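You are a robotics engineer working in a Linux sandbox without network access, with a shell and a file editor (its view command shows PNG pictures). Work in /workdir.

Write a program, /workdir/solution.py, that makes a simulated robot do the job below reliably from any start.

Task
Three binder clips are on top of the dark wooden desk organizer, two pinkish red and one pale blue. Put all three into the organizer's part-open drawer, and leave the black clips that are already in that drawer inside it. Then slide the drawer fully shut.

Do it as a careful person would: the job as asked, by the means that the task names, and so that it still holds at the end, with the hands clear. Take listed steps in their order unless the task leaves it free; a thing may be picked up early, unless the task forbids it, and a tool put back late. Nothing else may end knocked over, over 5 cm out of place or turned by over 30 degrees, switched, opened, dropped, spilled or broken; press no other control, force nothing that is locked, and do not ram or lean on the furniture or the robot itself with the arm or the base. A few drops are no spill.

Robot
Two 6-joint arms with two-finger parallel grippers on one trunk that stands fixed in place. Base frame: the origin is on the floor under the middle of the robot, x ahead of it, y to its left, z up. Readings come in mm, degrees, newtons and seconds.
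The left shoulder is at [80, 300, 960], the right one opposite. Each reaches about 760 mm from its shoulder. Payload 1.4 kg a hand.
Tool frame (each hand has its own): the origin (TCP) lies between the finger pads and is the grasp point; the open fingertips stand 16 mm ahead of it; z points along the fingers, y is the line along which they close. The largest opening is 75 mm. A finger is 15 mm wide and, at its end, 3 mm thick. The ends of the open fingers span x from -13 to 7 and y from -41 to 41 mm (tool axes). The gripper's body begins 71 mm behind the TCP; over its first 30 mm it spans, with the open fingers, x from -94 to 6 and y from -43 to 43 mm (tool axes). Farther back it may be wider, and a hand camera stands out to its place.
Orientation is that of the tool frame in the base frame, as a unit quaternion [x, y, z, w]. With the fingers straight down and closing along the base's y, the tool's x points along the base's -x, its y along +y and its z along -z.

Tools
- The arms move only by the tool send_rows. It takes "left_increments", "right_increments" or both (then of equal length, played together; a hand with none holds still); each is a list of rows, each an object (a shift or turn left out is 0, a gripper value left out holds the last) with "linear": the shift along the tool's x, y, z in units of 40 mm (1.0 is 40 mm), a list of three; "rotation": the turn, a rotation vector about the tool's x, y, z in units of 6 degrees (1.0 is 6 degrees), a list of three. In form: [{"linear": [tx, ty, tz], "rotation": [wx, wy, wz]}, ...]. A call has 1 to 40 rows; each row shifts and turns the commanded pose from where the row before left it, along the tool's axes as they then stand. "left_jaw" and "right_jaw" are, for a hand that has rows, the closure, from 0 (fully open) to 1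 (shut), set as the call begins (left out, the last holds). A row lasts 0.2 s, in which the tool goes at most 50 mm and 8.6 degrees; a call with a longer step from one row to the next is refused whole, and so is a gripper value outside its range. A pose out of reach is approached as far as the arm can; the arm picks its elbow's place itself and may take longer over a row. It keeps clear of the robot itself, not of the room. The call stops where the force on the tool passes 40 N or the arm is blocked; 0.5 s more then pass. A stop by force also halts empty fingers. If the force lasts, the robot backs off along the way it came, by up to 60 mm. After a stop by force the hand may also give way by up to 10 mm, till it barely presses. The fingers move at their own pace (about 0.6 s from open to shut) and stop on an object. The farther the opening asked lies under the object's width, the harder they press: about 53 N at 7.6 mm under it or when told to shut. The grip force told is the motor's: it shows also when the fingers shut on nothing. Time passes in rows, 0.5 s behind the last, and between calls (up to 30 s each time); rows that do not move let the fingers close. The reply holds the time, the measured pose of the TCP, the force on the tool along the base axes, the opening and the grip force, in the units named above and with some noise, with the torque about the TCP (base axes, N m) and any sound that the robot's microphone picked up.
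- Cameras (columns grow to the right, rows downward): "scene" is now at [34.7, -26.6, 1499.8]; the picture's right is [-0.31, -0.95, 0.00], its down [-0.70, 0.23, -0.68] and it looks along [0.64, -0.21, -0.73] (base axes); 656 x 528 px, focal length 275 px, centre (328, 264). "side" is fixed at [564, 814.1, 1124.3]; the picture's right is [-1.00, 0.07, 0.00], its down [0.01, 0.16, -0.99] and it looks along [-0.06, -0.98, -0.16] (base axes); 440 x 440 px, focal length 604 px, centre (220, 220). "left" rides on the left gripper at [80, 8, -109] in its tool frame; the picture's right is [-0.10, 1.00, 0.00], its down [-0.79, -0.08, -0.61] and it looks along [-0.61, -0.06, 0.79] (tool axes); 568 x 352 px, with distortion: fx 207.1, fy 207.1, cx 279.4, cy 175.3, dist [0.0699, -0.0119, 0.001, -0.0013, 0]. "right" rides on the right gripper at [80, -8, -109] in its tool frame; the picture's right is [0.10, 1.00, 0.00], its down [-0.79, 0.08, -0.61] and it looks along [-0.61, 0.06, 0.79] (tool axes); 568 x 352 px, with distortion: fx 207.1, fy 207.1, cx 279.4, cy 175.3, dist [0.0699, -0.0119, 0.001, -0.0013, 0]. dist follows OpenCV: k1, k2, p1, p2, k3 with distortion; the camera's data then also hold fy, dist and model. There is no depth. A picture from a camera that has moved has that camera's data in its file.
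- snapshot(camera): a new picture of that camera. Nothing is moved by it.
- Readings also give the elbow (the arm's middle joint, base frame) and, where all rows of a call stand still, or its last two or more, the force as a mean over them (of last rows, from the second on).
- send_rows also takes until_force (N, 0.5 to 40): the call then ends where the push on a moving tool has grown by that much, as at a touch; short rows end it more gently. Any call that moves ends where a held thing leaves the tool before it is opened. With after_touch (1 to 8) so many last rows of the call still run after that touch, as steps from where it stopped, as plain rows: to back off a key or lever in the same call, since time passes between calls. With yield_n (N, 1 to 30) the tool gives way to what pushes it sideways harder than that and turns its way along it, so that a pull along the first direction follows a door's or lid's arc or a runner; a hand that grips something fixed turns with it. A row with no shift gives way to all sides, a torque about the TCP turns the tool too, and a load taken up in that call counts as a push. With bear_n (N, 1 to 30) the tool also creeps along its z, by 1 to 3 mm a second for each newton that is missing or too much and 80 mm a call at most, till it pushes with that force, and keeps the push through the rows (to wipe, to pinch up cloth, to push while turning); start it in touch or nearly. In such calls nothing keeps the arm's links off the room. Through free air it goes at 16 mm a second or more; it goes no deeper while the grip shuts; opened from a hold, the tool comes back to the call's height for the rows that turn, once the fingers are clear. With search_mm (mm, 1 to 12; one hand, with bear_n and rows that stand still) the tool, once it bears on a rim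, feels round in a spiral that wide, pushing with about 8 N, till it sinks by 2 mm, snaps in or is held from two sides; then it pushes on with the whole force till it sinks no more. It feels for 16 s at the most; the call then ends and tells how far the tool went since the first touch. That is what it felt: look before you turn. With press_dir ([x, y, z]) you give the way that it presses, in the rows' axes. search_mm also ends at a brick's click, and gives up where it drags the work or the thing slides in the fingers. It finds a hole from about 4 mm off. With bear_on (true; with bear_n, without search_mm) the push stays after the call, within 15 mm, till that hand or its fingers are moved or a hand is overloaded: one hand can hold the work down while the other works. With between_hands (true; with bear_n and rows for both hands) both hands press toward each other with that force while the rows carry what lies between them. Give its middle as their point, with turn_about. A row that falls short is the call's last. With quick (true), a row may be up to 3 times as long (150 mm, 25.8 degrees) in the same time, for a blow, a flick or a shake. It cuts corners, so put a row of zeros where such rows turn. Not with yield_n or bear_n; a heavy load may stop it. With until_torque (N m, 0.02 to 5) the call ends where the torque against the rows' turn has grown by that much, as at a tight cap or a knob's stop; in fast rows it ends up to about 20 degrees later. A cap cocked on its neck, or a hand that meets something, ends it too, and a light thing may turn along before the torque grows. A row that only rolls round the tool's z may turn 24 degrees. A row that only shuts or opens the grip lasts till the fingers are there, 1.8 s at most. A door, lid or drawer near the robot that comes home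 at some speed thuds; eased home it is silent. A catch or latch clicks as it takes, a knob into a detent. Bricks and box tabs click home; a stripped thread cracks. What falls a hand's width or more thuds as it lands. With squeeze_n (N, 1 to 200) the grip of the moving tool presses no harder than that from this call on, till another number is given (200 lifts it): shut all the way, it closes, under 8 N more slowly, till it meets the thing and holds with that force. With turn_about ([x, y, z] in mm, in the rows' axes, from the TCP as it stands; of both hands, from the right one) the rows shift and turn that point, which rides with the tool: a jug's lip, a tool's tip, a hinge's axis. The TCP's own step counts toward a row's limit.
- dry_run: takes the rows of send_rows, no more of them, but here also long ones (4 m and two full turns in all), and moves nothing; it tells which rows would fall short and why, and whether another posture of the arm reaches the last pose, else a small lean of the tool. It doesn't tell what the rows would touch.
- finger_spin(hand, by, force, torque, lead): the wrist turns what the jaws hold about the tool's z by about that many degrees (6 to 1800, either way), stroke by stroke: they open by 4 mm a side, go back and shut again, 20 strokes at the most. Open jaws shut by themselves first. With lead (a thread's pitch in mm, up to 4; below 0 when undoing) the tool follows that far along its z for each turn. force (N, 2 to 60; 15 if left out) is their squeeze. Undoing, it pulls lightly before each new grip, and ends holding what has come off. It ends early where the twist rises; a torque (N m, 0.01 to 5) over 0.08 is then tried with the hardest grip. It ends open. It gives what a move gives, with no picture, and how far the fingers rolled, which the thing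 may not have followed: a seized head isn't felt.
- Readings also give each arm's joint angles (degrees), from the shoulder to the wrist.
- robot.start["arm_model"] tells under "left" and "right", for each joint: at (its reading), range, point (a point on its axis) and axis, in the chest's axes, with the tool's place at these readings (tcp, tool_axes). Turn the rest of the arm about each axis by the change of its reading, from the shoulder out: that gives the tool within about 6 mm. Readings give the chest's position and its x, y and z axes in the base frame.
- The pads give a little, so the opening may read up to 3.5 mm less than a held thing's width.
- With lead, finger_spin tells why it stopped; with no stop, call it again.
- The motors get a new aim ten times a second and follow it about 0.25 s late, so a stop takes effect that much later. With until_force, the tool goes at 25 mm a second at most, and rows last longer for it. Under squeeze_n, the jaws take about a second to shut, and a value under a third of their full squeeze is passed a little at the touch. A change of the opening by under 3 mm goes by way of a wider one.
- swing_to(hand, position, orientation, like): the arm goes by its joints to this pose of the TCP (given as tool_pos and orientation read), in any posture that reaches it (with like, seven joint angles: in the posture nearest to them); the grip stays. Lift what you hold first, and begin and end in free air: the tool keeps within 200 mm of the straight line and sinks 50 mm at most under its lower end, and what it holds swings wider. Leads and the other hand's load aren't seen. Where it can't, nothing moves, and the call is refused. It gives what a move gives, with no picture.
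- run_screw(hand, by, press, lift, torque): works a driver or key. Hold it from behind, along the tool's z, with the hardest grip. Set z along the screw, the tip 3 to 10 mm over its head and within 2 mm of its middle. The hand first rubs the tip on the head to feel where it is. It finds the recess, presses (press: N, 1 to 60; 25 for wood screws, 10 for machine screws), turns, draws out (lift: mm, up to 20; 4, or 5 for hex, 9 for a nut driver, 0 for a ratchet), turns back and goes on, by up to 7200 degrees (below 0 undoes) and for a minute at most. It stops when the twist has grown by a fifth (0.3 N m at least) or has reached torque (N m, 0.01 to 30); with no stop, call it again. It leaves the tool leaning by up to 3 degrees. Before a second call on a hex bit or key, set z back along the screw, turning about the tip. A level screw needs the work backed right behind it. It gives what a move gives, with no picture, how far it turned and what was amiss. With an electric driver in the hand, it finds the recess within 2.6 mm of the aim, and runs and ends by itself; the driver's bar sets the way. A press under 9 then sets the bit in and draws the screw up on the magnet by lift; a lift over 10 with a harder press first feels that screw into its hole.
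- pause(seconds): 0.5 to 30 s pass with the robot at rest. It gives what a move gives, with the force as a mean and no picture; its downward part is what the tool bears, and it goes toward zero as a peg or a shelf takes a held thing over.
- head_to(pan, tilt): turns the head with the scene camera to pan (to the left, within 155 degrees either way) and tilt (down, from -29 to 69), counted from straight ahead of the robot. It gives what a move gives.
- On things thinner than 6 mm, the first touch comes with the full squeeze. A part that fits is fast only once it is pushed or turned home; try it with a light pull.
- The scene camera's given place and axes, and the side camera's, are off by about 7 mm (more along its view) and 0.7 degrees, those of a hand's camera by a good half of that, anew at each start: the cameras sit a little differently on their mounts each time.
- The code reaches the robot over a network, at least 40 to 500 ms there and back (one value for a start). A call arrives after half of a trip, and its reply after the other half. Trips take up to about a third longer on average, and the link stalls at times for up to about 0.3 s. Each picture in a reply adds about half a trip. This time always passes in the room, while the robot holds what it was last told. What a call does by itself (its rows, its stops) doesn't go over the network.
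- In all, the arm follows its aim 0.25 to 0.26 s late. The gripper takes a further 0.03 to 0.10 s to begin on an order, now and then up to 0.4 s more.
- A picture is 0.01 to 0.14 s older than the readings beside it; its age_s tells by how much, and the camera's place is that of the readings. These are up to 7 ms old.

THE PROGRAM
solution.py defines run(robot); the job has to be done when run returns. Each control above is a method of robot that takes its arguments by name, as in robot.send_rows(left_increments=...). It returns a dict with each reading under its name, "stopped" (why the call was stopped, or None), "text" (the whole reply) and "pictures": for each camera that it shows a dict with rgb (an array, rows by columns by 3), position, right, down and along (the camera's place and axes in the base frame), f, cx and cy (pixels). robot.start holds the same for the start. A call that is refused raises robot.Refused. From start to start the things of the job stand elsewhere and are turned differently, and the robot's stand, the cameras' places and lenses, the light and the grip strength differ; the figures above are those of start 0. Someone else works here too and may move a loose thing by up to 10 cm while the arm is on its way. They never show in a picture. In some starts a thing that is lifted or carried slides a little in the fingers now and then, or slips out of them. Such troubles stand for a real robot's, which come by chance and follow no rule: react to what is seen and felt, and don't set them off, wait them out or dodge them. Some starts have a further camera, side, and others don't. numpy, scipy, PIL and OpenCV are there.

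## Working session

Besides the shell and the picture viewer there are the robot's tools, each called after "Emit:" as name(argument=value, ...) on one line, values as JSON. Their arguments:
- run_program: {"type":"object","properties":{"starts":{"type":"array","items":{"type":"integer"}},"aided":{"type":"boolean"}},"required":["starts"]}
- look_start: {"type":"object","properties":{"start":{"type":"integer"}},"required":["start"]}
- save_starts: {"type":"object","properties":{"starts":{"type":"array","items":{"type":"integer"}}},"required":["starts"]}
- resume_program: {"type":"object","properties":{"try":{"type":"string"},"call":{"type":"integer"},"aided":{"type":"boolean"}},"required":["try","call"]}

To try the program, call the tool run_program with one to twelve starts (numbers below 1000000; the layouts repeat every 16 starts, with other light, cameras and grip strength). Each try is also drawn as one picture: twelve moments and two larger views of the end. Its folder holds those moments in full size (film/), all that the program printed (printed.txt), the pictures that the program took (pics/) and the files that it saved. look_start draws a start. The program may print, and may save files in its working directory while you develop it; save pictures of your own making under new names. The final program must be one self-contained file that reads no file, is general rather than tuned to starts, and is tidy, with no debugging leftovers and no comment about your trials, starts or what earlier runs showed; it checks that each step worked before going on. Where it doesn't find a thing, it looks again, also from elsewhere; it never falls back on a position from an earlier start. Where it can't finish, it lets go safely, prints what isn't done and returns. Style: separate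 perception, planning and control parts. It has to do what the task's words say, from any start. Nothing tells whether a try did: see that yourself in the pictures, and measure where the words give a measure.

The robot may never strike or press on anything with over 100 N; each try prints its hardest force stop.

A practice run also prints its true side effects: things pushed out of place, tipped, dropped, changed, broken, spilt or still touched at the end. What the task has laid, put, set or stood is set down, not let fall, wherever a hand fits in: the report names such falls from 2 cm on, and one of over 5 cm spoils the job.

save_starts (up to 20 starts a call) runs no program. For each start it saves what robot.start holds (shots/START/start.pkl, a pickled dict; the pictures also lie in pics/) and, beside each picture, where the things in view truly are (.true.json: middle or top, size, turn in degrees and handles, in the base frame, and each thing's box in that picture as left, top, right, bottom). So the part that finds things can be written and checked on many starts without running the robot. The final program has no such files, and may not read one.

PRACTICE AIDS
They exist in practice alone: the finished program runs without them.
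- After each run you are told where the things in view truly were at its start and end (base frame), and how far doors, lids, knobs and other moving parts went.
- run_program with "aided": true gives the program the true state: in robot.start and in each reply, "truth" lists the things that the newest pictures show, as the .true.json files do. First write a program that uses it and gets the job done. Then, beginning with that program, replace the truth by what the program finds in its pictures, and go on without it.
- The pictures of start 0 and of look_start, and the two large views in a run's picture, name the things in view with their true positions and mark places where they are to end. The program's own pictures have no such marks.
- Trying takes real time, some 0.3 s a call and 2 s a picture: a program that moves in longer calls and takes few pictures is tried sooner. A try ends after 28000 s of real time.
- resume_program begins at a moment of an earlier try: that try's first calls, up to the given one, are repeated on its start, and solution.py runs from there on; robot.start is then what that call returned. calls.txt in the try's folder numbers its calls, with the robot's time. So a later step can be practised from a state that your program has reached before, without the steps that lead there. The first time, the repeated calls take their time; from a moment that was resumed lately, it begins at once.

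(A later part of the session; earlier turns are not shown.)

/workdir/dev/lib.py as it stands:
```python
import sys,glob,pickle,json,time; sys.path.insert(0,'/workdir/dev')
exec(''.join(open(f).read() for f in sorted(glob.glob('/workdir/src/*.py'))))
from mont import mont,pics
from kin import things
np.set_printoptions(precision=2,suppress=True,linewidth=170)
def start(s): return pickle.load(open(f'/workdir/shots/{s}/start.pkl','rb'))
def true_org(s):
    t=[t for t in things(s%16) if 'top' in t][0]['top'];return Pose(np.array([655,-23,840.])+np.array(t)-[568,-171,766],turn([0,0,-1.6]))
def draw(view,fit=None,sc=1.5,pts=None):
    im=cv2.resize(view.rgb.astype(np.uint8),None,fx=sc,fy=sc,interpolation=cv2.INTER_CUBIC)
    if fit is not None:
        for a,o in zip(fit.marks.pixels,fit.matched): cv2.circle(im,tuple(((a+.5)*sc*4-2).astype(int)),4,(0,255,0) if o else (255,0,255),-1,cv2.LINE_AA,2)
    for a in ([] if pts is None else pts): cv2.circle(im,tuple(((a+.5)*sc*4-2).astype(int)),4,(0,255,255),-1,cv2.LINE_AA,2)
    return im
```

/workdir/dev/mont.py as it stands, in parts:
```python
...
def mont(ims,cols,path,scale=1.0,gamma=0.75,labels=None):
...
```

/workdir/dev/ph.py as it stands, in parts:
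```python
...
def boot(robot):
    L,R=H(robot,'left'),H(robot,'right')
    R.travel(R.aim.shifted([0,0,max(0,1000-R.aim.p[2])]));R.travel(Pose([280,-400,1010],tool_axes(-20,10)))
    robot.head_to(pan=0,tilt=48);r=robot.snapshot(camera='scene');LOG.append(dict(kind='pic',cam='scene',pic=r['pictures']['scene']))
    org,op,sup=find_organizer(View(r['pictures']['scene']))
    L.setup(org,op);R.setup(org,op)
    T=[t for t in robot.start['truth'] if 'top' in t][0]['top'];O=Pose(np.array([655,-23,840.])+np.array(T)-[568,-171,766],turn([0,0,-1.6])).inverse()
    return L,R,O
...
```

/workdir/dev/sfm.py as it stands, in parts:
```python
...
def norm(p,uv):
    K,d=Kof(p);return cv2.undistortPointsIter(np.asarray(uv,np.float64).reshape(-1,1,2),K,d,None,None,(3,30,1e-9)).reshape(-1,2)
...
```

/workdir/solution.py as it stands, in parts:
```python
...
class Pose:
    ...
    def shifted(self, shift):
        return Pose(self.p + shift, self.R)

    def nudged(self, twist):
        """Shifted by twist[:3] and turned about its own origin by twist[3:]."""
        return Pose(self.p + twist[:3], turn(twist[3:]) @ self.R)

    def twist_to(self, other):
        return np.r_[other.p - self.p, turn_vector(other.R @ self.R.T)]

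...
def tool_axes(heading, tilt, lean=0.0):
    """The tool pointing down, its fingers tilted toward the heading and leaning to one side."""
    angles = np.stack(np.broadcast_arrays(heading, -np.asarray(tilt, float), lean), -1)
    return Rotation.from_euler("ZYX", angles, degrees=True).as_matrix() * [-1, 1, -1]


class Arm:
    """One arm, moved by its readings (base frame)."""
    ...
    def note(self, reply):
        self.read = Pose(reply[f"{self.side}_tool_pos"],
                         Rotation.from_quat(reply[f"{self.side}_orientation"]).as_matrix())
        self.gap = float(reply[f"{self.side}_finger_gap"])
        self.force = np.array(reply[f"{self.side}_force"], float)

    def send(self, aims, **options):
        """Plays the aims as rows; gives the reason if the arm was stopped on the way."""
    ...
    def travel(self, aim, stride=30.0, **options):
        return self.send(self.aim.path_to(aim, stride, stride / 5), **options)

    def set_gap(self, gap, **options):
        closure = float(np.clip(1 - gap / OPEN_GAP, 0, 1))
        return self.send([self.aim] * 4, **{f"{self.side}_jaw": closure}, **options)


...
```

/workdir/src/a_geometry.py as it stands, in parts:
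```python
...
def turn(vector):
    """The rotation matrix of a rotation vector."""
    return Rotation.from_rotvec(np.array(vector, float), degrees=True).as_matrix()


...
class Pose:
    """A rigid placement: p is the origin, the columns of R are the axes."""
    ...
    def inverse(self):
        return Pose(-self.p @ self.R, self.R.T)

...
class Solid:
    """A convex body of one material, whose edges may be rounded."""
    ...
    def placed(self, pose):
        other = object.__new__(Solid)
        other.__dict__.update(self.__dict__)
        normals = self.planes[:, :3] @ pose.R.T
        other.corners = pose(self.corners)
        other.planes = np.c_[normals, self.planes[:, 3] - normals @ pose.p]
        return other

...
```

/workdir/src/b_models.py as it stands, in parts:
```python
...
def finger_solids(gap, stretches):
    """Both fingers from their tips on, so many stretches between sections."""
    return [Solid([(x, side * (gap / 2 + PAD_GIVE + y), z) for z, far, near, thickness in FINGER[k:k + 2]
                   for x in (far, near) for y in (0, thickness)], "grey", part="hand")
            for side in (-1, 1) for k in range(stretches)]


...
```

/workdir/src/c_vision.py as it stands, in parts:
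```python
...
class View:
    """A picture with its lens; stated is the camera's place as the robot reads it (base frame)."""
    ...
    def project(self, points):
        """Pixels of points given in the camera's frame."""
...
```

```bash
cd /workdir; cat dev/mont.py; cat runs/005_start0/printed.txt; cat > /tmp/t1.py <<'E'
import sys; sys.path.insert(0,'dev')
from lib import *
L=pickle.load(open('runs/005_start0/log.pkl','rb'))
for i,e in enumerate(L): print(i,e.get('tag'),e['cam'],e.get('gap'))
print(L[5]['truth'])
E
python /tmp/t1.py
```

```text
import sys,pickle,numpy as np,cv2
def mont(ims,cols,path,scale=1.0,gamma=0.75,labels=None):
    ims=[cv2.resize(np.ascontiguousarray(i),None,fx=scale,fy=scale,interpolation=cv2.INTER_AREA if scale<1 else cv2.INTER_CUBIC) if scale!=1 else i for i in ims]
    h=max(i.shape[0] for i in ims);w=max(i.shape[1] for i in ims)
    rows=(len(ims)+cols-1)//cols;W=np.zeros((rows*h,cols*w,3),np.uint8)
    lut=(255*(np.arange(256)/255)**gamma).astype(np.uint8)
    for k,i in enumerate(ims):
        i=lut[i].copy()
        cv2.putText(i,str(labels[k] if labels else k),(4,16),0,0.55,(0,255,0),2)
        W[k//cols*h:k//cols*h+i.shape[0],k%cols*w:k%cols*w+i.shape[1]]=i
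    cv2.imwrite(path,W[:,:,::-1])
def pics(run): return [e for e in pickle.load(open(f'runs/{run}/log.pkl','rb')) if e['kind']=='pic']
end c [-69.2  42.1  18. ] -129.4 head -39.400000000000006 err [ 0.6 -3.1  4.  -0.3 -0.4  0. ] 
  shut 15.8 (array([-70.2,  41.1,  18. ]), -129.4, 0) 
  up 15.8 (array([-75.3,  43.9,  48. ]), -129.4, 1) tcp [-70.9  39.8  53.4] 
  after (array([-69.2,  42.1,  18. ]), -130.4, 0)
end+20 c [-69.2  42.1  18. ] -130.4 head -20.400000000000006 err [-0.4 -0.4 -0.4  0.4  0.2  0.2] 
  shut 29.9 (array([-72.,  36.,  21.]), -129.4, 3) 
  up 29.9 (array([-75.1,  36.9,  48. ]), -129.4, 3) tcp [-71.5  43.   50.6] 
  after (array([-71.,  36.,  18.]), -129.4, 0)
face low c [-40.7 130.9  18. ] -0.3999999999999999 head -0.4000000000000057 err [-0.1 -0.1  2.2 -0.1 -0.2 -0.2] 
  shut 17.2 (array([-40.7, 131.9,  19. ]), -0.3999999999999999, 0) 
  up 17.2 (array([-40.7, 131.9,  51. ]), -0.3999999999999999, 0) tcp [-39.9 130.9  56.5] 
  after (array([-37.6, 130. ,  18. ]), -0.3999999999999999, 0)
face handles c [-37.6 130.   18. ] -0.3999999999999999 head -0.4000000000000057 err [ 0.3  0.2 -0.4  0.  -0.2 -0.2] 
  shut 17.5 (array([-37.6, 129. ,  18. ]), -0.3999999999999999, 0) 
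  up 17.5 (array([-38.6, 130. ,  52. ]), -0.3999999999999999, 0) tcp [-37.8 131.4  71.7] 
  after (array([-37.6, 130. ,  18. ]), -0.3999999999999999, 0)
face -25 c [-37.6 130.   18. ] -0.3999999999999999 head -25.400000000000006 err [ 0.2 -0.8 -1.5  0.4 -0.  -0.1] 
  shut 17.5 (array([-36.7, 132. ,  18. ]), -24.4, 0) 
  up 17.5 (array([-37.7, 132. ,  50. ]), -23.4, 1) tcp [-39.3 130.4  50.3] 
  after (array([-35.7, 132.1,  18. ]), -23.4, 0)
face mid full c [-35.7 132.1  18. ] -23.4 head -23.400000000000006 err [ 0.2  0.2 -1.6  0.   0.   0.2] 
  shut 17.1 (array([-35.8, 134.1,  19. ]), -23.4, 0) 
  up 17.1 (array([-34.7, 133.1,  51. ]), -23.4, 0) tcp [-35.2 133.7  56.5] 
  after (array([-33.7, 133.1,  18. ]), -23.4, 0)
0 None scene None
1  left 75.2
2  left 75.2
3 end left 75.2
4  left 75.2
5  left 75.2
6 end pre left 75.2
7 end shut left 15.8
8 end up left 15.8
9 end side None
10 end after left 75.2
11 end+20 left 75.2
12  left 75.2
13  left 75.2
14 end+20 pre left 75.2
15 end+20 shut left 29.9
16 end+20 up left 29.9
17 end+20 side None
18 end+20 after left 75.1
19 face low left 75.1
20  left 75.1
21  left 75.1
22 face low pre left 75.1
23 face low shut left 17.2
24 face low up left 17.2
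25 face low side None
26 face low after left 75.0
27 face handles left 75.0
28  left 75.0
29  left 75.0
30 face handles pre left 75.0
31 face handles shut left 17.5
32 face handles up left 17.5
33 face handles side None
34 face handles after left 74.6
35 face -25 left 74.6
36  left 74.6
37  left 74.6
38 face -25 pre left 74.6
39 face -25 shut left 17.5
40 face -25 up left 17.5
41 face -25 side None
42 face -25 after left 74.5
43 face mid full left 74.5
44  left 74.5
45  left 74.5
46 face mid full pre left 74.5
47 face mid full shut left 17.1
48 face mid full up left 17.1
49 face mid full side None
50 face mid full after left 74.8
[{'name': 'binder clip', 'centre': [618.0, 109.0, 858.0], 'size': [41.0, 22.0, 36.0], 'yaw': -2.0, 'tilt': 0, 'foot_top_z': [840.0, 876.0]}, {'name': 'clip drawer', 'top': [568.0, -171.0, 766.0], 'size': [256.0, 132.0], 'yaw': -92.0}, {'name': 'binder clip', 'centre': [673.0, 59.0, 858.0], 'size': [32.0, 22.0, 36.0], 'yaw': -47.0, 'tilt': 0, 'foot_top_z': [840.0, 876.0]}, {'name': 'binder clip', 'centre': [587.0, 21.0, 858.0], 'size': [41.0, 22.0, 36.0], 'yaw': -131.0, 'tilt': 0, 'foot_top_z': [840.0, 876.0]}, {'name': 'clip drawer', 'centre': [539.0, -170.0, 782.0], 'handles': [[474.0, -168.0, 789.0]], 'moves': 'slides', 'axis': [-1.0, 0.03, 0.0], 'now': 80.0, 'shut_open': [0.0, 110.0]}, {'name': 'desk organizer', 'centre': [655.0, -23.0, 798.0], 'size': [635.0, 190.0, 97.0], 'yaw': -92.0, 'tilt': 0, 'foot_top_z': [750.0, 847.0]}, {'name': 'binder clip', 'centre': [563.0, -81.0, 784.0], 'size': [32.0, 22.0, 36.0], 'yaw': -90.0, 'tilt': 0, 'foot_top_z': [766.0, 802.0]}, {'name': 'stamp drawer', 'centre': [627.0, 128.0, 782.0], 'handles': [[562.0, 129.0, 789.0]], 'moves': 'slides', 'axis': [-1.0, 0.03, 0.0], 'now': 0.0, 'shut_open': [0.0, 110.0]},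 {'name': 'glasses case lid', 'centre': [607.0, -127.0, 870.0], 'handles': [[576.0, -128.0, 866.0]], 'moves': 'turns', 'axis': [-0.03, 1.0, 0.0], 'pivot': [638.0, -126.0, 860.0], 'now': -0.0, 'shut_open': [0.0, 100.0]}, {'name': 'glasses case', 'centre': [607.0, -127.0, 850.0], 'size': [165.0, 62.0, 20.0], 'yaw': -88.0, 'tilt': 0, 'foot_top_z': [840.0, 860.0]}, {'name': 'binder clip', 'centre': [582.0, -141.0, 784.0], 'size': [32.0, 22.0, 36.0], 'yaw': -50.0, 'tilt': 0, 'foot_top_z': [766.0, 802.0]}, {'name': 'binder clip', 'centre': [560.0, -201.0, 784.0], 'size': [32.0, 22.0, 36.0], 'yaw': -10.0, 'tilt': 0, 'foot_top_z': [766.0, 802.0]}, {'name': 'knitted hat', 'centre': [762.0, -202.0, 876.0], 'corners': [[826.0, -91.0, 872.0], [730.0, -77.0, 877.0], [698.0, -310.0, 878.0], [793.0, -323.0, 873.0]], 'top_z': 931.0}, {'name': 'binder clip', 'centre': [579.0, -261.0, 784.0], 'size': [32.0, 22.0, 36.0], 'yaw': 30.0, 'tilt': 0, 'foot_top_z': [766.0, 802.0]}, {'name': 'diskette box', 'centre': [812.0, -185.0, 794.0], 'size': [300.0, 115.0, 88.0], 'yaw': -90.0, 'tilt': 0, 'foot_top_z': [750.0, 838.0]}, {'name': 'tied cable bundle', 'centre': [899.0, 83.0, 989.0], 'size': [149.0, 45.0, 165.0], 'yaw': -38.0, 'tilt': 0, 'foot_top_z': [907.0, 1072.0]}]
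```

```bash
cd /workdir; cat > /tmp/t1.py <<'E'
import sys; sys.path.insert(0,'dev')
from lib import *
L=pickle.load(open('runs/005_start0/log.pkl','rb'))
ids=[6,7,8,14,15,16]
mont([L[i]['pic']['rgb'] for i in ids],3,'v/a.png',1.1,labels=[L[i]['tag'] for i in ids])
ids=[22,23,24,30,31,32]
mont([L[i]['pic']['rgb'] for i in ids],3,'v/b.png',1.1,labels=[L[i]['tag'] for i in ids])
E
python /tmp/t1.py
```

```text
(no output)
```

View /workdir/v/a.png

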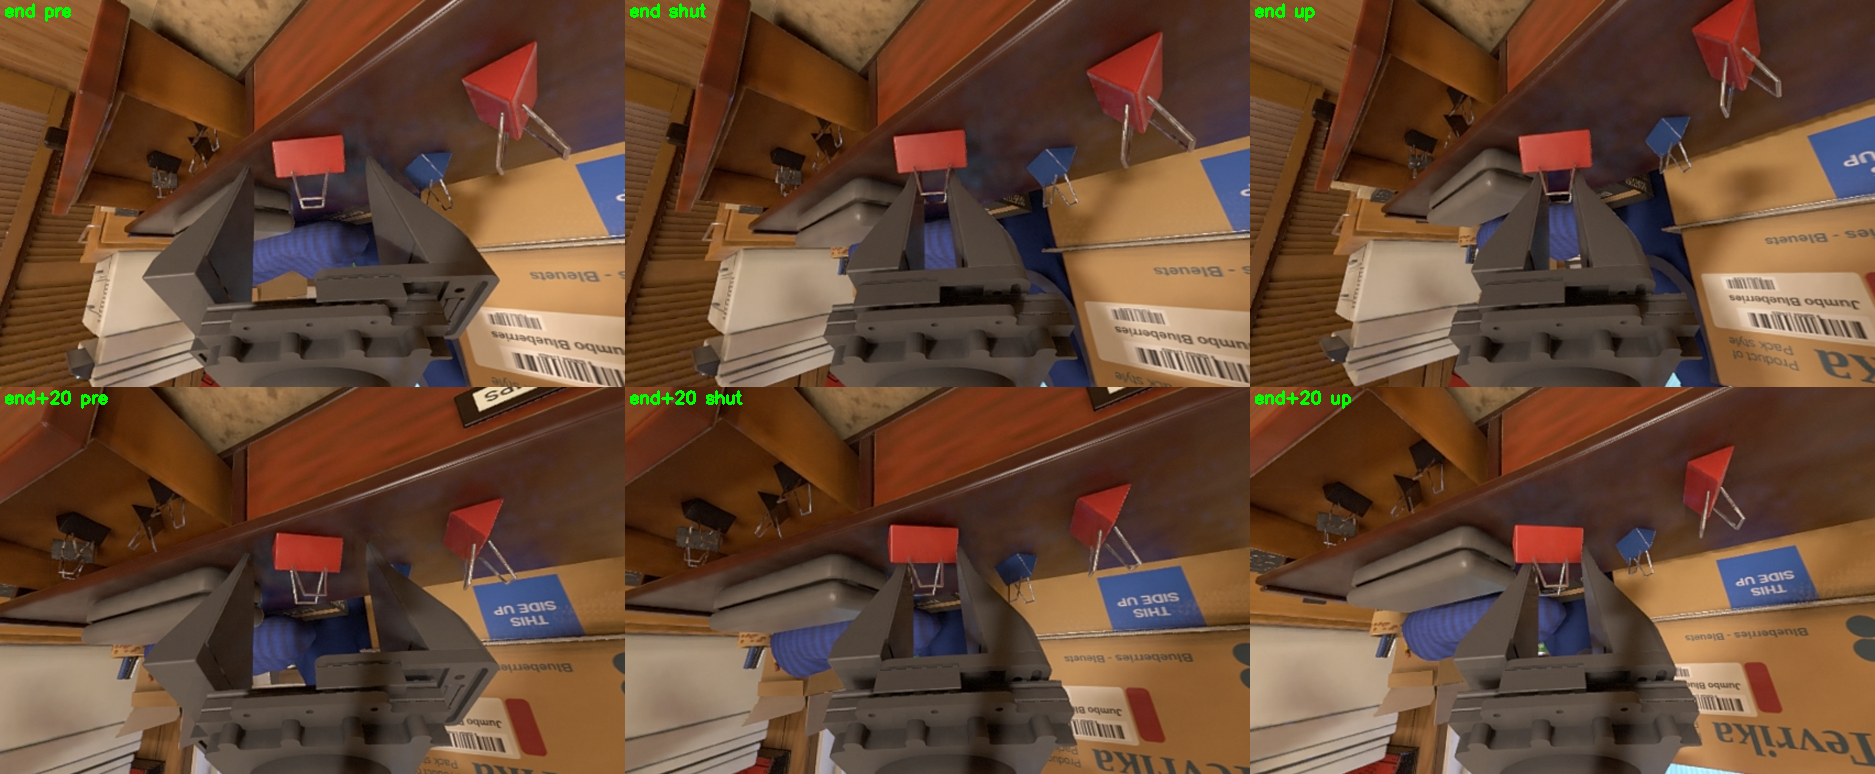

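```bash
cd /workdir; cat > /tmp/t1.py <<'E'
import sys; sys.path.insert(0,'dev')
from lib import *
L=pickle.load(open('runs/005_start0/log.pkl','rb'))
O=true_org(0).inverse()
def prism(l): return Solid([(x,y,z) for x in (-l/2,l/2) for y,z in ((-10.75,0),(10.75,0),(-.6,18.3),(.6,18.3))],'red',part='clip')
def wire(im,v,s,col,sc):
    for i,j,_,_ in s.edges:
        p=v.project(np.linspace(s.corners[i],s.corners[j],9))
        cv2.polylines(im,[(((p+.5)*sc-.5)*4).astype(np.int32)],False,col,1,cv2.LINE_AA,2)
out=[]
for i in (6,7,15,22,23,31):
    e=L[i];v=View(e['pic']);inc=Pose(*e['inc']);T=Pose(*e['true']);sc=4
    im=draw(v,None,sc)
    cam=inc@T.inverse()
    for t in e['truth']:
        if t['name']=='binder clip' and t['centre'][2]>830:
            c=O(t['centre']);P=Pose(c-[0,0,18],turn([0,0,t['yaw']+1.6]))
            wire(im,v,prism(t['size'][0]).placed(cam@P),(0,255,0),sc)
            if np.linalg.norm(c-T.p)<30: print(i,'clip in tool',T.inverse()(c), 'tcp',T.p,'c',c)
    for f in finger_solids(e['gap'],2): wire(im,v,f.placed(inc),(0,255,255),sc)
    out.append(im[100*sc:230*sc,205*sc:360*sc])
print(inc.p, (View(L[1]['pic']).stated.inverse()@Pose(L[1]['p'],L[1]['R'])).p)
mont(out,3,'v/a.png')
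E
python /tmp/t1.py
```

```text
6 clip in tool [3.71 1.99 1.15] tcp [-68.61  39.01  21.05] c [-69.2   42.08  18.  ]
7 clip in tool [ 6.58 -0.8   2.68] tcp [-66.71  39.23  23.98] c [-70.17  41.06  18.  ]
15 clip in tool [ 2.73 -4.99  1.75] tcp [-69.16  40.29  23.97] c [-72.03  36.    21.  ]
22 clip in tool [1.13 0.12 1.86] tcp [-40.78 130.8   20.18] c [-40.67 130.92  18.  ]
23 clip in tool [3.7  0.85 4.28] tcp [-40.09 131.09  24.63] c [-40.7  131.92  19.  ]
31 clip in tool [12.22  0.46 14.59] tcp [-36.46 128.64  37.  ] c [-37.62 129.    18.  ]
[  0.5   -6.97 138.64] [  0.32  -2.62 136.07]
```

View /workdir/v/a.png

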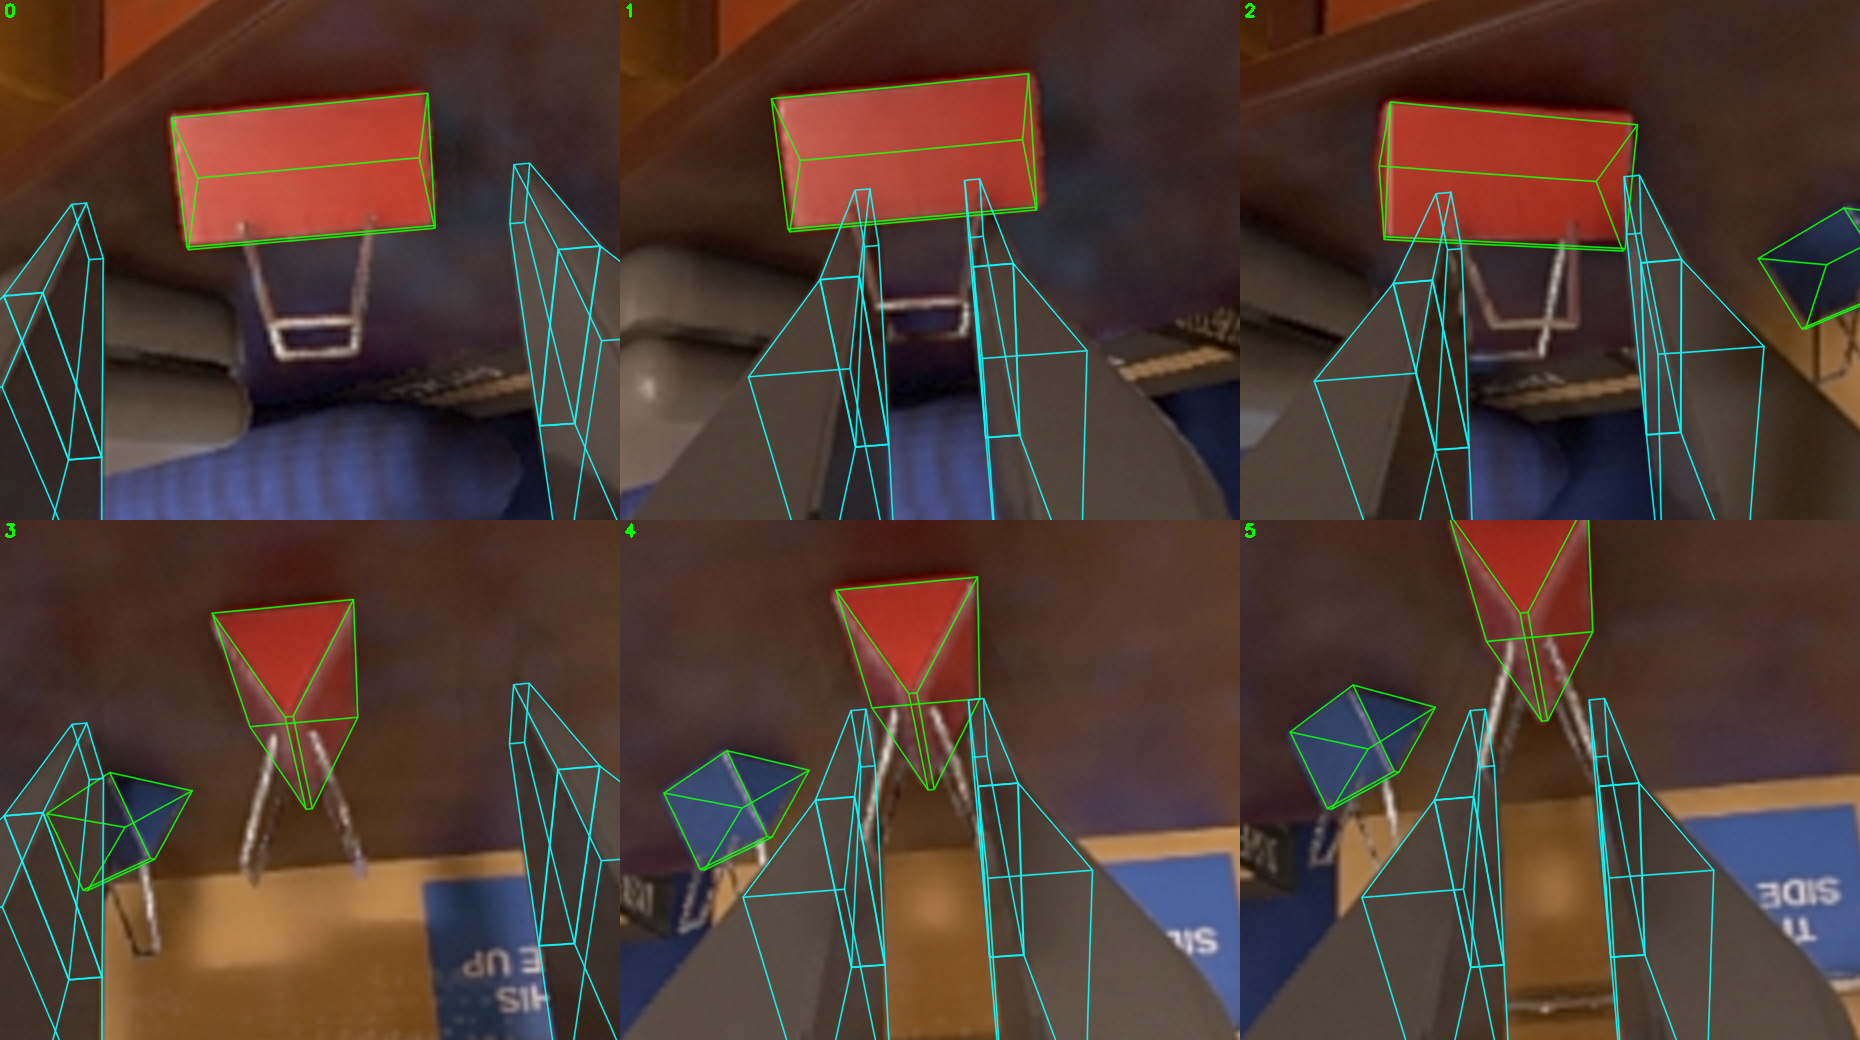

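```bash
cd /workdir; ls runs/005_start0; sed -n 1,45p runs/005_start0/calls.txt | cut -c1-260
```

```text
calls.txt
film
film.png
log.pkl
pics
printed.txt
solution.py
1 0.8 s send_rows
2 3.2 s send_rows
3 4.4 s head_to
4 4.5 s snapshot
5 13.9 s send_rows
6 13.9 s snapshot
7 19.7 s send_rows
8 19.8 s snapshot
9 20.2 s snapshot
10 22.1 s send_rows
11 22.2 s snapshot
12 24.0 s send_rows
13 24.7 s send_rows
14 25.5 s send_rows
15 25.6 s snapshot
16 26.7 s send_rows
17 27.4 s send_rows
18 28.3 s send_rows
19 29.1 s send_rows
20 29.2 s snapshot
21 34.9 s send_rows
22 36.1 s send_rows
23 36.1 s snapshot
24 37.9 s send_rows
25 37.9 s snapshot
26 38.3 s snapshot
27 40.0 s send_rows
28 40.7 s send_rows
29 41.5 s send_rows
30 43.3 s send_rows
31 44.8 s send_rows
32 44.9 s snapshot
33 45.3 s snapshot
34 47.1 s send_rows
35 47.2 s snapshot
36 48.9 s send_rows
37 49.7 s send_rows
38 49.8 s snapshot
39 50.8 s send_rows
40 50.9 s snapshot
41 55.6 s send_rows
42 58.5 s send_rows
43 58.6 s snapshot
44 61.6 s send_rows
45 61.7 s snapshot
```

```bash
cd /workdir; cat > dev/e3.py <<'E'
np.set_printoptions(precision=1,suppress=True)
def run(robot):
    L,R,O=boot(robot)
    def show(tag): print(f'{tag:14s}',L.aim.twist_to(L.read),L.force)
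    for P in (Pose([620,109,920],tool_axes(0,36)),Pose([700,200,920],tool_axes(-20,50))):
        L.travel(P.shifted([0,0,40]));show('above')
        L.travel(P,8);show('down')
        L.note(robot.pause(seconds=1));show('pause1')
        L.note(robot.pause(seconds=3));show('pause3')
        L.send([L.aim]*4);show('still')
        L.set_gap(20,squeeze_n=20);show('shut')
        L.set_gap(75);show('open')
        for k in range(3):
            L.travel(L.aim.nudged(L.read.twist_to(P)),10);show('corr');print('      err',P.twist_to(L.read))
        L.note(robot.pause(seconds=1));print('pause err',P.twist_to(L.read))
        L.note(robot.pause(seconds=3));print('pause err',P.twist_to(L.read))
        L.send([L.aim]*4);print('still err',P.twist_to(L.read))
        L.set_gap(20,squeeze_n=20);print('shut err',P.twist_to(L.read))
        L.set_gap(75);print('open err',P.twist_to(L.read))
        for d in ([0,0,-3],[0,0,-3],[0,0,-3],[0,0,3],[0,0,3],[0,0,3],[0,3,0],[0,3,0],[0,3,0],[0,-3,0],[0,-3,0],[0,-3,0],[3,0,0],[3,0,0],[-3,0,0],[-3,0,0]):
            L.travel(L.aim.shifted(d),10);print(d,P.twist_to(L.read))
E
cat src/*.py dev/ph.py dev/e3.py > solution.py
```

```text
(no output)
```

Emit:
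run_program(starts=[0], aided=true)

```text
start 0: the program ran to its end; ended at 102 s after 66 calls; force stops 0; side effects: none; picture: runs/006_start0/film.png
truly, at the start (base frame, mm): binder clip middle [618.0, 109.0, 858.0], turned -2.0 degrees; clip drawer top [568.0, -171.0, 766.0], turned -92.0 degrees; binder clip middle [673.0, 59.0, 858.0], turned -47.0 degrees; binder clip middle [587.0, 21.0, 858.0], turned -131.0 degrees; clip drawer middle [539.0, -170.0, 782.0], slid to 80.0 (shut 0.0, open 110.0); glasses case lid middle [607.0, -127.0, 870.0], turned to -0.0 degrees (shut 0.0, open 100.0); glasses case middle [607.0, -127.0, 850.0], turned -88.0 degrees; binder clip middle [560.0, -201.0, 784.0], turned -10.0 degrees; binder clip middle [563.0, -81.0, 784.0], turned -90.0 degrees; binder clip middle [582.0, -141.0, 784.0], turned -50.0 degrees; binder clip middle [579.0, -261.0, 784.0], turned 30.0 degrees; stamp drawer middle [627.0, 128.0, 782.0], slid to 0.0 (shut 0.0, open 110.0)
truly, at the end (base frame, mm): binder clip middle [618.0, 109.0, 858.0], turned -2.0 degrees; clip drawer top [568.0, -171.0, 766.0], turned -92.0 degrees; binder clip middle [673.0, 59.0, 858.0], turned -47.0 degrees; binder clip middle [587.0, 21.0, 858.0], turned -131.0 degrees; clip drawer middle [539.0, -170.0, 782.0], slid to 80.0 (shut 0.0, open 110.0); stamp drawer middle [627.0, 128.0, 782.0], slid to 0.0 (shut 0.0, open 110.0); plastic document sleeve middle [905.0, 145.0, 901.0], turned -87.0 degrees; old modem middle [900.0, 205.0, 974.0], turned -86.0 degrees; berry box middle [900.0, 140.0, 978.0], turned -91.0 degrees; shipping carton middle [915.0, 168.0, 825.0], turned -90.0 degrees; desk organizer middle [655.0, -23.0,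 798.0], turned -92.0 degrees; tied cable bundle middle [899.0, 83.0, 989.0], turned -38.0 degrees; berry box wall-side flap middle [903.0, 282.0, 1093.0], turned to 22.0 degrees (shut -88.0, open 175.0); binder clip middle [563.0, -81.0, 784.0], turned -90.0 degrees; glasses case lid middle [607.0, -127.0, 870.0], turned to -0.0 degrees (shut 0.0, open 100.0); glasses case middle [607.0, -127.0, 850.0], turned -88.0 degrees
truly, parts that move: clip drawer slides from 0 (shut) to 110 (open) mm: 80 at the start, 80 to 80 on the way, 80 at the end; glasses case lid turns from 0 (shut) to 100 (open) degrees: -0 at the start, -0 to -0 on the way, -0 at the end; stamp drawer slides from 0 (shut) to 110 (open) mm: 0 at the start, 0 to 0 on the way, 0 at the end; berry box wall-side flap turns from -88 (shut) to 175 (open) degrees: 22 at the start, 22 to 22 on the way, 22 at the end; berry box rear flap turns from -88 (shut) to 175 (open) degrees: -0 at the start, -0 to -0 on the way, -0 at the end

[0, 0, -3] [ -1.7  -0.1 -12.6   0.5   1.1   0. ]
[0, 0, -3] [ -2.3   0.4 -18.8   0.7   1.4   0.1]
[0, 0, -3] [ -2.9   0.8 -25.7   0.8   1.8   0. ]
[0, 0, 3] [ -3.4   1.  -25.8   0.8   1.9   0.1]
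[0, 0, 3] [ -1.6   0.3 -17.8   0.6   1.2  -0. ]
[0, 0, 3] [-0.5  0.2 -5.9  0.2  0.4  0.1]
[0, 3, 0] [ -1.1   1.8 -10.1   0.4   0.9   0.1]
[0, 3, 0] [ -2.8   3.3 -15.9   0.7   1.6   0.2]
[0, 3, 0] [ -2.8   6.5 -15.3   0.7   1.6   0.4]
[0, -3, 0] [ -3.2   5.9 -15.7   0.8   1.6   0.2]
[0, -3, 0] [ -2.6   3.5 -11.9   0.6   1.1   0.1]
[0, -3, 0] [ 0.2  1.7 -1.4  0.2 -0.   0.2]
[3, 0, 0] [ 2.5  0.9 -2.1  0.2 -0.   0.2]
[3, 0, 0] [ 4.8  0.1 -2.6  0.2 -0.   0.2]
[-3, 0, 0] [  0.1   1.8 -18.5   0.8   2.    0. ]
[-3, 0, 0] [ -2.3   2.3 -14.5   0.7   1.6  -0. ]
above          [-9.2  5.4  5.3  0.1  0.2  0.3] [-16.1   0.7  -3.7]
down           [-10.9   5.1 -10.7   0.3   1.9   0.3] [11.  -0.7  1. ]
pause1         [-11.    5.1 -10.8   0.3   2.    0.3] [ 9.6 -0.9  0.6]
pause3         [-11.1   5.2 -10.7   0.3   2.    0.3] [ 8.9 -0.2 -0.6]
still          [-11.1   5.3 -10.6   0.3   1.9   0.3] [ 9.1 -0.4  0.1]
shut           [-10.1   4.5  -5.9   0.1   1.2   0.1] [ 1.7  0.2 -1.2]
open           [-10.    4.8  -5.8   0.1   1.2   0.1] [ 4.7 -0.7  0.2]
corr           [-8.   5.7 10.9 -0.2 -0.6  0.1] [ 7.1 -0.3  2. ]
      err [ 2.   0.9 16.7 -0.2 -1.7 -0. ]
corr           [-9.1  7.   7.3 -0.   0.1  0.1] [-6.   0.9 -1. ]
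      err [-1.1  1.3 -3.6  0.1  0.6  0.1]
corr           [-9.2  7.6  3.2  0.1  0.4  0.1] [ 7.7 -0.4  1.7]
      err [-0.1  0.6 -4.1  0.1  0.3 -0. ]
pause err [-0.2  0.5 -4.4  0.   0.4 -0.1]
pause err [-0.3  0.3 -4.6  0.   0.4 -0.1]
still err [-0.4  0.3 -4.7  0.   0.4 -0.1]
shut err [-1.2 -0.3 -6.8  0.1  0.7 -0.1]
open err [-1.2 -0.4 -6.7  0.1  0.7 -0.1]
[0, 0, -3] [-0.7 -0.5 -6.5  0.2  0.6 -0. ]
[0, 0, -3] [ -1.3  -0.2 -13.3   0.1   1.   -0.1]
[0, 0, -3] [ -2.1  -0.3 -18.5   0.2   1.3  -0.1]
[0, 0, 3] [ -2.3  -0.3 -18.2   0.2   1.3  -0.1]
[0, 0, 3] [ -2.   -0.3 -14.3   0.2   1.1  -0.1]
[0, 0, 3] [-0.3 -0.1 -6.9  0.2  0.6 -0. ]
[0, 3, 0] [-0.5  1.6 -7.5  0.1  0.6  0.1]
[0, 3, 0] [-0.8  3.1 -8.2  0.2  0.8  0.1]
[0, 3, 0] [ -1.2   5.5 -10.6   0.2   1.2   0.2]
[0, -3, 0] [ -1.5   4.9 -10.6   0.2   1.2   0.2]
[0, -3, 0] [ -2.1   2.5 -10.4   0.3   1.1  -0. ]
[0, -3, 0] [-1.8  1.2 -9.9  0.1  1.  -0.1]
[3, 0, 0] [ 3.5  0.6  1.7  0.1 -0.4 -0.2]
[3, 0, 0] [ 5.7  0.6 -1.5  0.1  0.  -0. ]
[-3, 0, 0] [  2.4   0.6 -12.    0.3   1.1  -0. ]
[-3, 0, 0] [ -2.1   1.2 -18.7   0.3   2.   -0.1]
```

```bash
cd /workdir; cat > dev/spy.py <<'E'


import pickle
class Spy:
    """Logs every call."""
    def __init__(s,robot): s._r=robot;s.start=robot.start;s.Refused=robot.Refused;s.log=[('start',{},robot.start)]
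    def __getattr__(s,name):
        f=getattr(s._r,name)
        def call(**kw):
            try: r=f(**kw)
            except s.Refused as e: s.log.append((name,kw,('refused',str(e))));raise
            s.log.append((name,kw,r));return r
        return call
_run=run
def run(robot):
    spy=Spy(robot)
    try: _run(spy)
    finally: pickle.dump(spy.log,open('spy.pkl','wb'))
E
cat > dev/e3.py <<'E'
def run(robot):
    L=Arm(robot,'left');R=Arm(robot,'right')
    R.travel(Pose([280,-400,1010],tool_axes(-20,10)))
    rng=np.random.default_rng(0)
    for P in (Pose([620,109,930],tool_axes(0,36)),Pose([690,200,930],tool_axes(-20,50))):
        L.travel(P)
        for d,n,size,stride in (([0,0,1],5,10,10),([0,0,-1],5,10,10),([0,0,1],8,3,10),([0,0,-1],8,3,10),([0,0,1],3,20,4),([0,0,-1],3,20,4),
                 ([-1,0,0],5,10,10),([1,0,0],5,10,10),([-1,0,0],8,3,10),([1,0,0],8,3,10),([-1,0,1],4,10,5),([1,0,-1],4,10,5),([0,1,0],4,5,5),([0,-1,0],4,5,5)):
            for k in range(n): L.travel(L.aim.shifted(np.array(d)*size),stride)
        for g in (20,75,20,75): L.set_gap(g)
        L.travel(L.aim.shifted([0,0,40]));L.travel(L.aim.shifted([0,0,-40]))
        for g in (20,75,20,75): L.set_gap(g)
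        L.travel(L.aim.shifted([0,0,40]));L.travel(L.aim.shifted([0,0,-40]))
        for g in (20,75,20,75): L.set_gap(g,squeeze_n=20)
        L.set_gap(75,squeeze_n=200)
    r=robot.dry_run(left_increments=[{'linear':[0,0,0]}]);print(r['text'][:600]);r=robot.pause(seconds=1);print(r['text'],list(r))
E
cat src/*.py dev/e3.py dev/spy.py > solution.py
```

```text
(no output)
```

Emit:
run_program(starts=[0])

```text
start 0: the program ran to its end; ended at 205 s after 187 calls; force stops 0; side effects: none; picture: runs/007_start0/film.png
truly, at the start (base frame, mm): binder clip middle [618.0, 109.0, 858.0], turned -2.0 degrees; clip drawer top [568.0, -171.0, 766.0], turned -92.0 degrees; binder clip middle [673.0, 59.0, 858.0], turned -47.0 degrees; binder clip middle [587.0, 21.0, 858.0], turned -131.0 degrees; clip drawer middle [539.0, -170.0, 782.0], slid to 80.0 (shut 0.0, open 110.0); glasses case lid middle [607.0, -127.0, 870.0], turned to -0.0 degrees (shut 0.0, open 100.0); glasses case middle [607.0, -127.0, 850.0], turned -88.0 degrees; binder clip middle [560.0, -201.0, 784.0], turned -10.0 degrees; binder clip middle [563.0, -81.0, 784.0], turned -90.0 degrees; binder clip middle [582.0, -141.0, 784.0], turned -50.0 degrees; binder clip middle [579.0, -261.0, 784.0], turned 30.0 degrees; stamp drawer middle [627.0, 128.0, 782.0], slid to 0.0 (shut 0.0, open 110.0)
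truly, at the end (base frame, mm): binder clip middle [617.0, 119.0, 858.0], turned 1.0 degrees; clip drawer top [568.0, -171.0, 766.0], turned -92.0 degrees; binder clip middle [673.0, 59.0, 858.0], turned -47.0 degrees; binder clip middle [587.0, 21.0, 858.0], turned -131.0 degrees; clip drawer middle [539.0, -170.0, 782.0], slid to 80.0 (shut 0.0, open 110.0); stamp drawer middle [627.0, 128.0, 782.0], slid to 0.0 (shut 0.0, open 110.0); plastic document sleeve middle [905.0, 145.0, 901.0], turned -87.0 degrees; old modem middle [900.0, 205.0, 974.0], turned -86.0 degrees; berry box middle [900.0, 140.0, 978.0], turned -91.0 degrees; shipping carton middle [915.0, 168.0, 825.0], turned -90.0 degrees; desk organizer middle [655.0, -23.0, 798.0], turned -92.0 degrees; tied cable bundle middle [899.0, 83.0, 989.0], turned -38.0 degrees; berry box wall-side flap middle [903.0, 282.0, 1093.0], turned to 22.0 degrees (shut -88.0, open 175.0); binder clip middle [563.0, -81.0, 784.0], turned -90.0 degrees; glasses case lid middle [607.0, -127.0, 870.0], turned to -0.0 degrees (shut 0.0, open 100.0); glasses case middle [607.0, -127.0, 850.0], turned -88.0 degrees
truly, parts that move: clip drawer slides from 0 (shut) to 110 (open) mm: 80 at the start, 80 to 80 on the way, 80 at the end; glasses case lid turns from 0 (shut) to 100 (open) degrees: -0 at the start, -0 to -0 on the way, -0 at the end; stamp drawer slides from 0 (shut) to 110 (open) mm: 0 at the start, 0 to 0 on the way, 0 at the end; berry box wall-side flap turns from -88 (shut) to 175 (open) degrees: 22 at the start, 22 to 22 on the way, 22 at the end; berry box rear flap turns from -88 (shut) to 175 (open) degrees: -0 at the start, -0 to -0 on the way, -0 at the end
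every row is in reach
time_s: 204.6
left_tool_pos: [686.5, 202.0, 906.0]
left_orientation: [0.159, 0.889, -0.074, 0.422]
left_force: [-2.9, 0.5, 0.3]
left_mean force: [-3.12, 0.64, 0.17]
left_moment: [-0.03, 0.02, -0.02]
left_finger_gap: 75.0
left_grasp_force: 0.1
left_joint angles: [6.8, 52.0, 0.0, 58.5, 19.4, 79.7, -8.7]
left_elbow: [286.8, 274.0, 1120.1]
right_tool_pos: [279.6, -400.6, 1009.6]
right_orientation: [0.173, 0.981, -0.016, 0.086]
right_force: [0.1, -0.1, -0.8]
right_mean force: [-0.1, 0.1, 0.12]
right_moment: [-0.02, 0.01, -0.03]
right_finger_gap: 75.0
right_grasp_force: 0.1
right_joint angles: [-24.2, -6.0, 0.0, 102.6, 73.3, 89.4, -4.2]
right_elbow: [53.6, -296.2, 1221.2]
chest position: [-0.0, -0.1, 959.9]
chest axes: [[1.0, 0.0, 0.0], [0.0, 1.0, 0.0], [0.0, 0.0, 1.0]]
head pan, tilt: [-18.2, 47.3] ['stopped', 'text', 'time_s', 'left_tool_pos', 'left_orientation', 'left_force', 'left_mean force', 'left_moment', 'left_finger_gap', 'left_grasp_force', 'left_joint angles', 'left_elbow', 'right_tool_pos', 'right_orientation', 'right_force', 'right_mean force', 'right_moment', 'right_finger_gap', 'right_grasp_force', 'right_joint angles', 'right_elbow', 'chest position', 'chest axes', 'head pan, tilt', 'pictures']
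```

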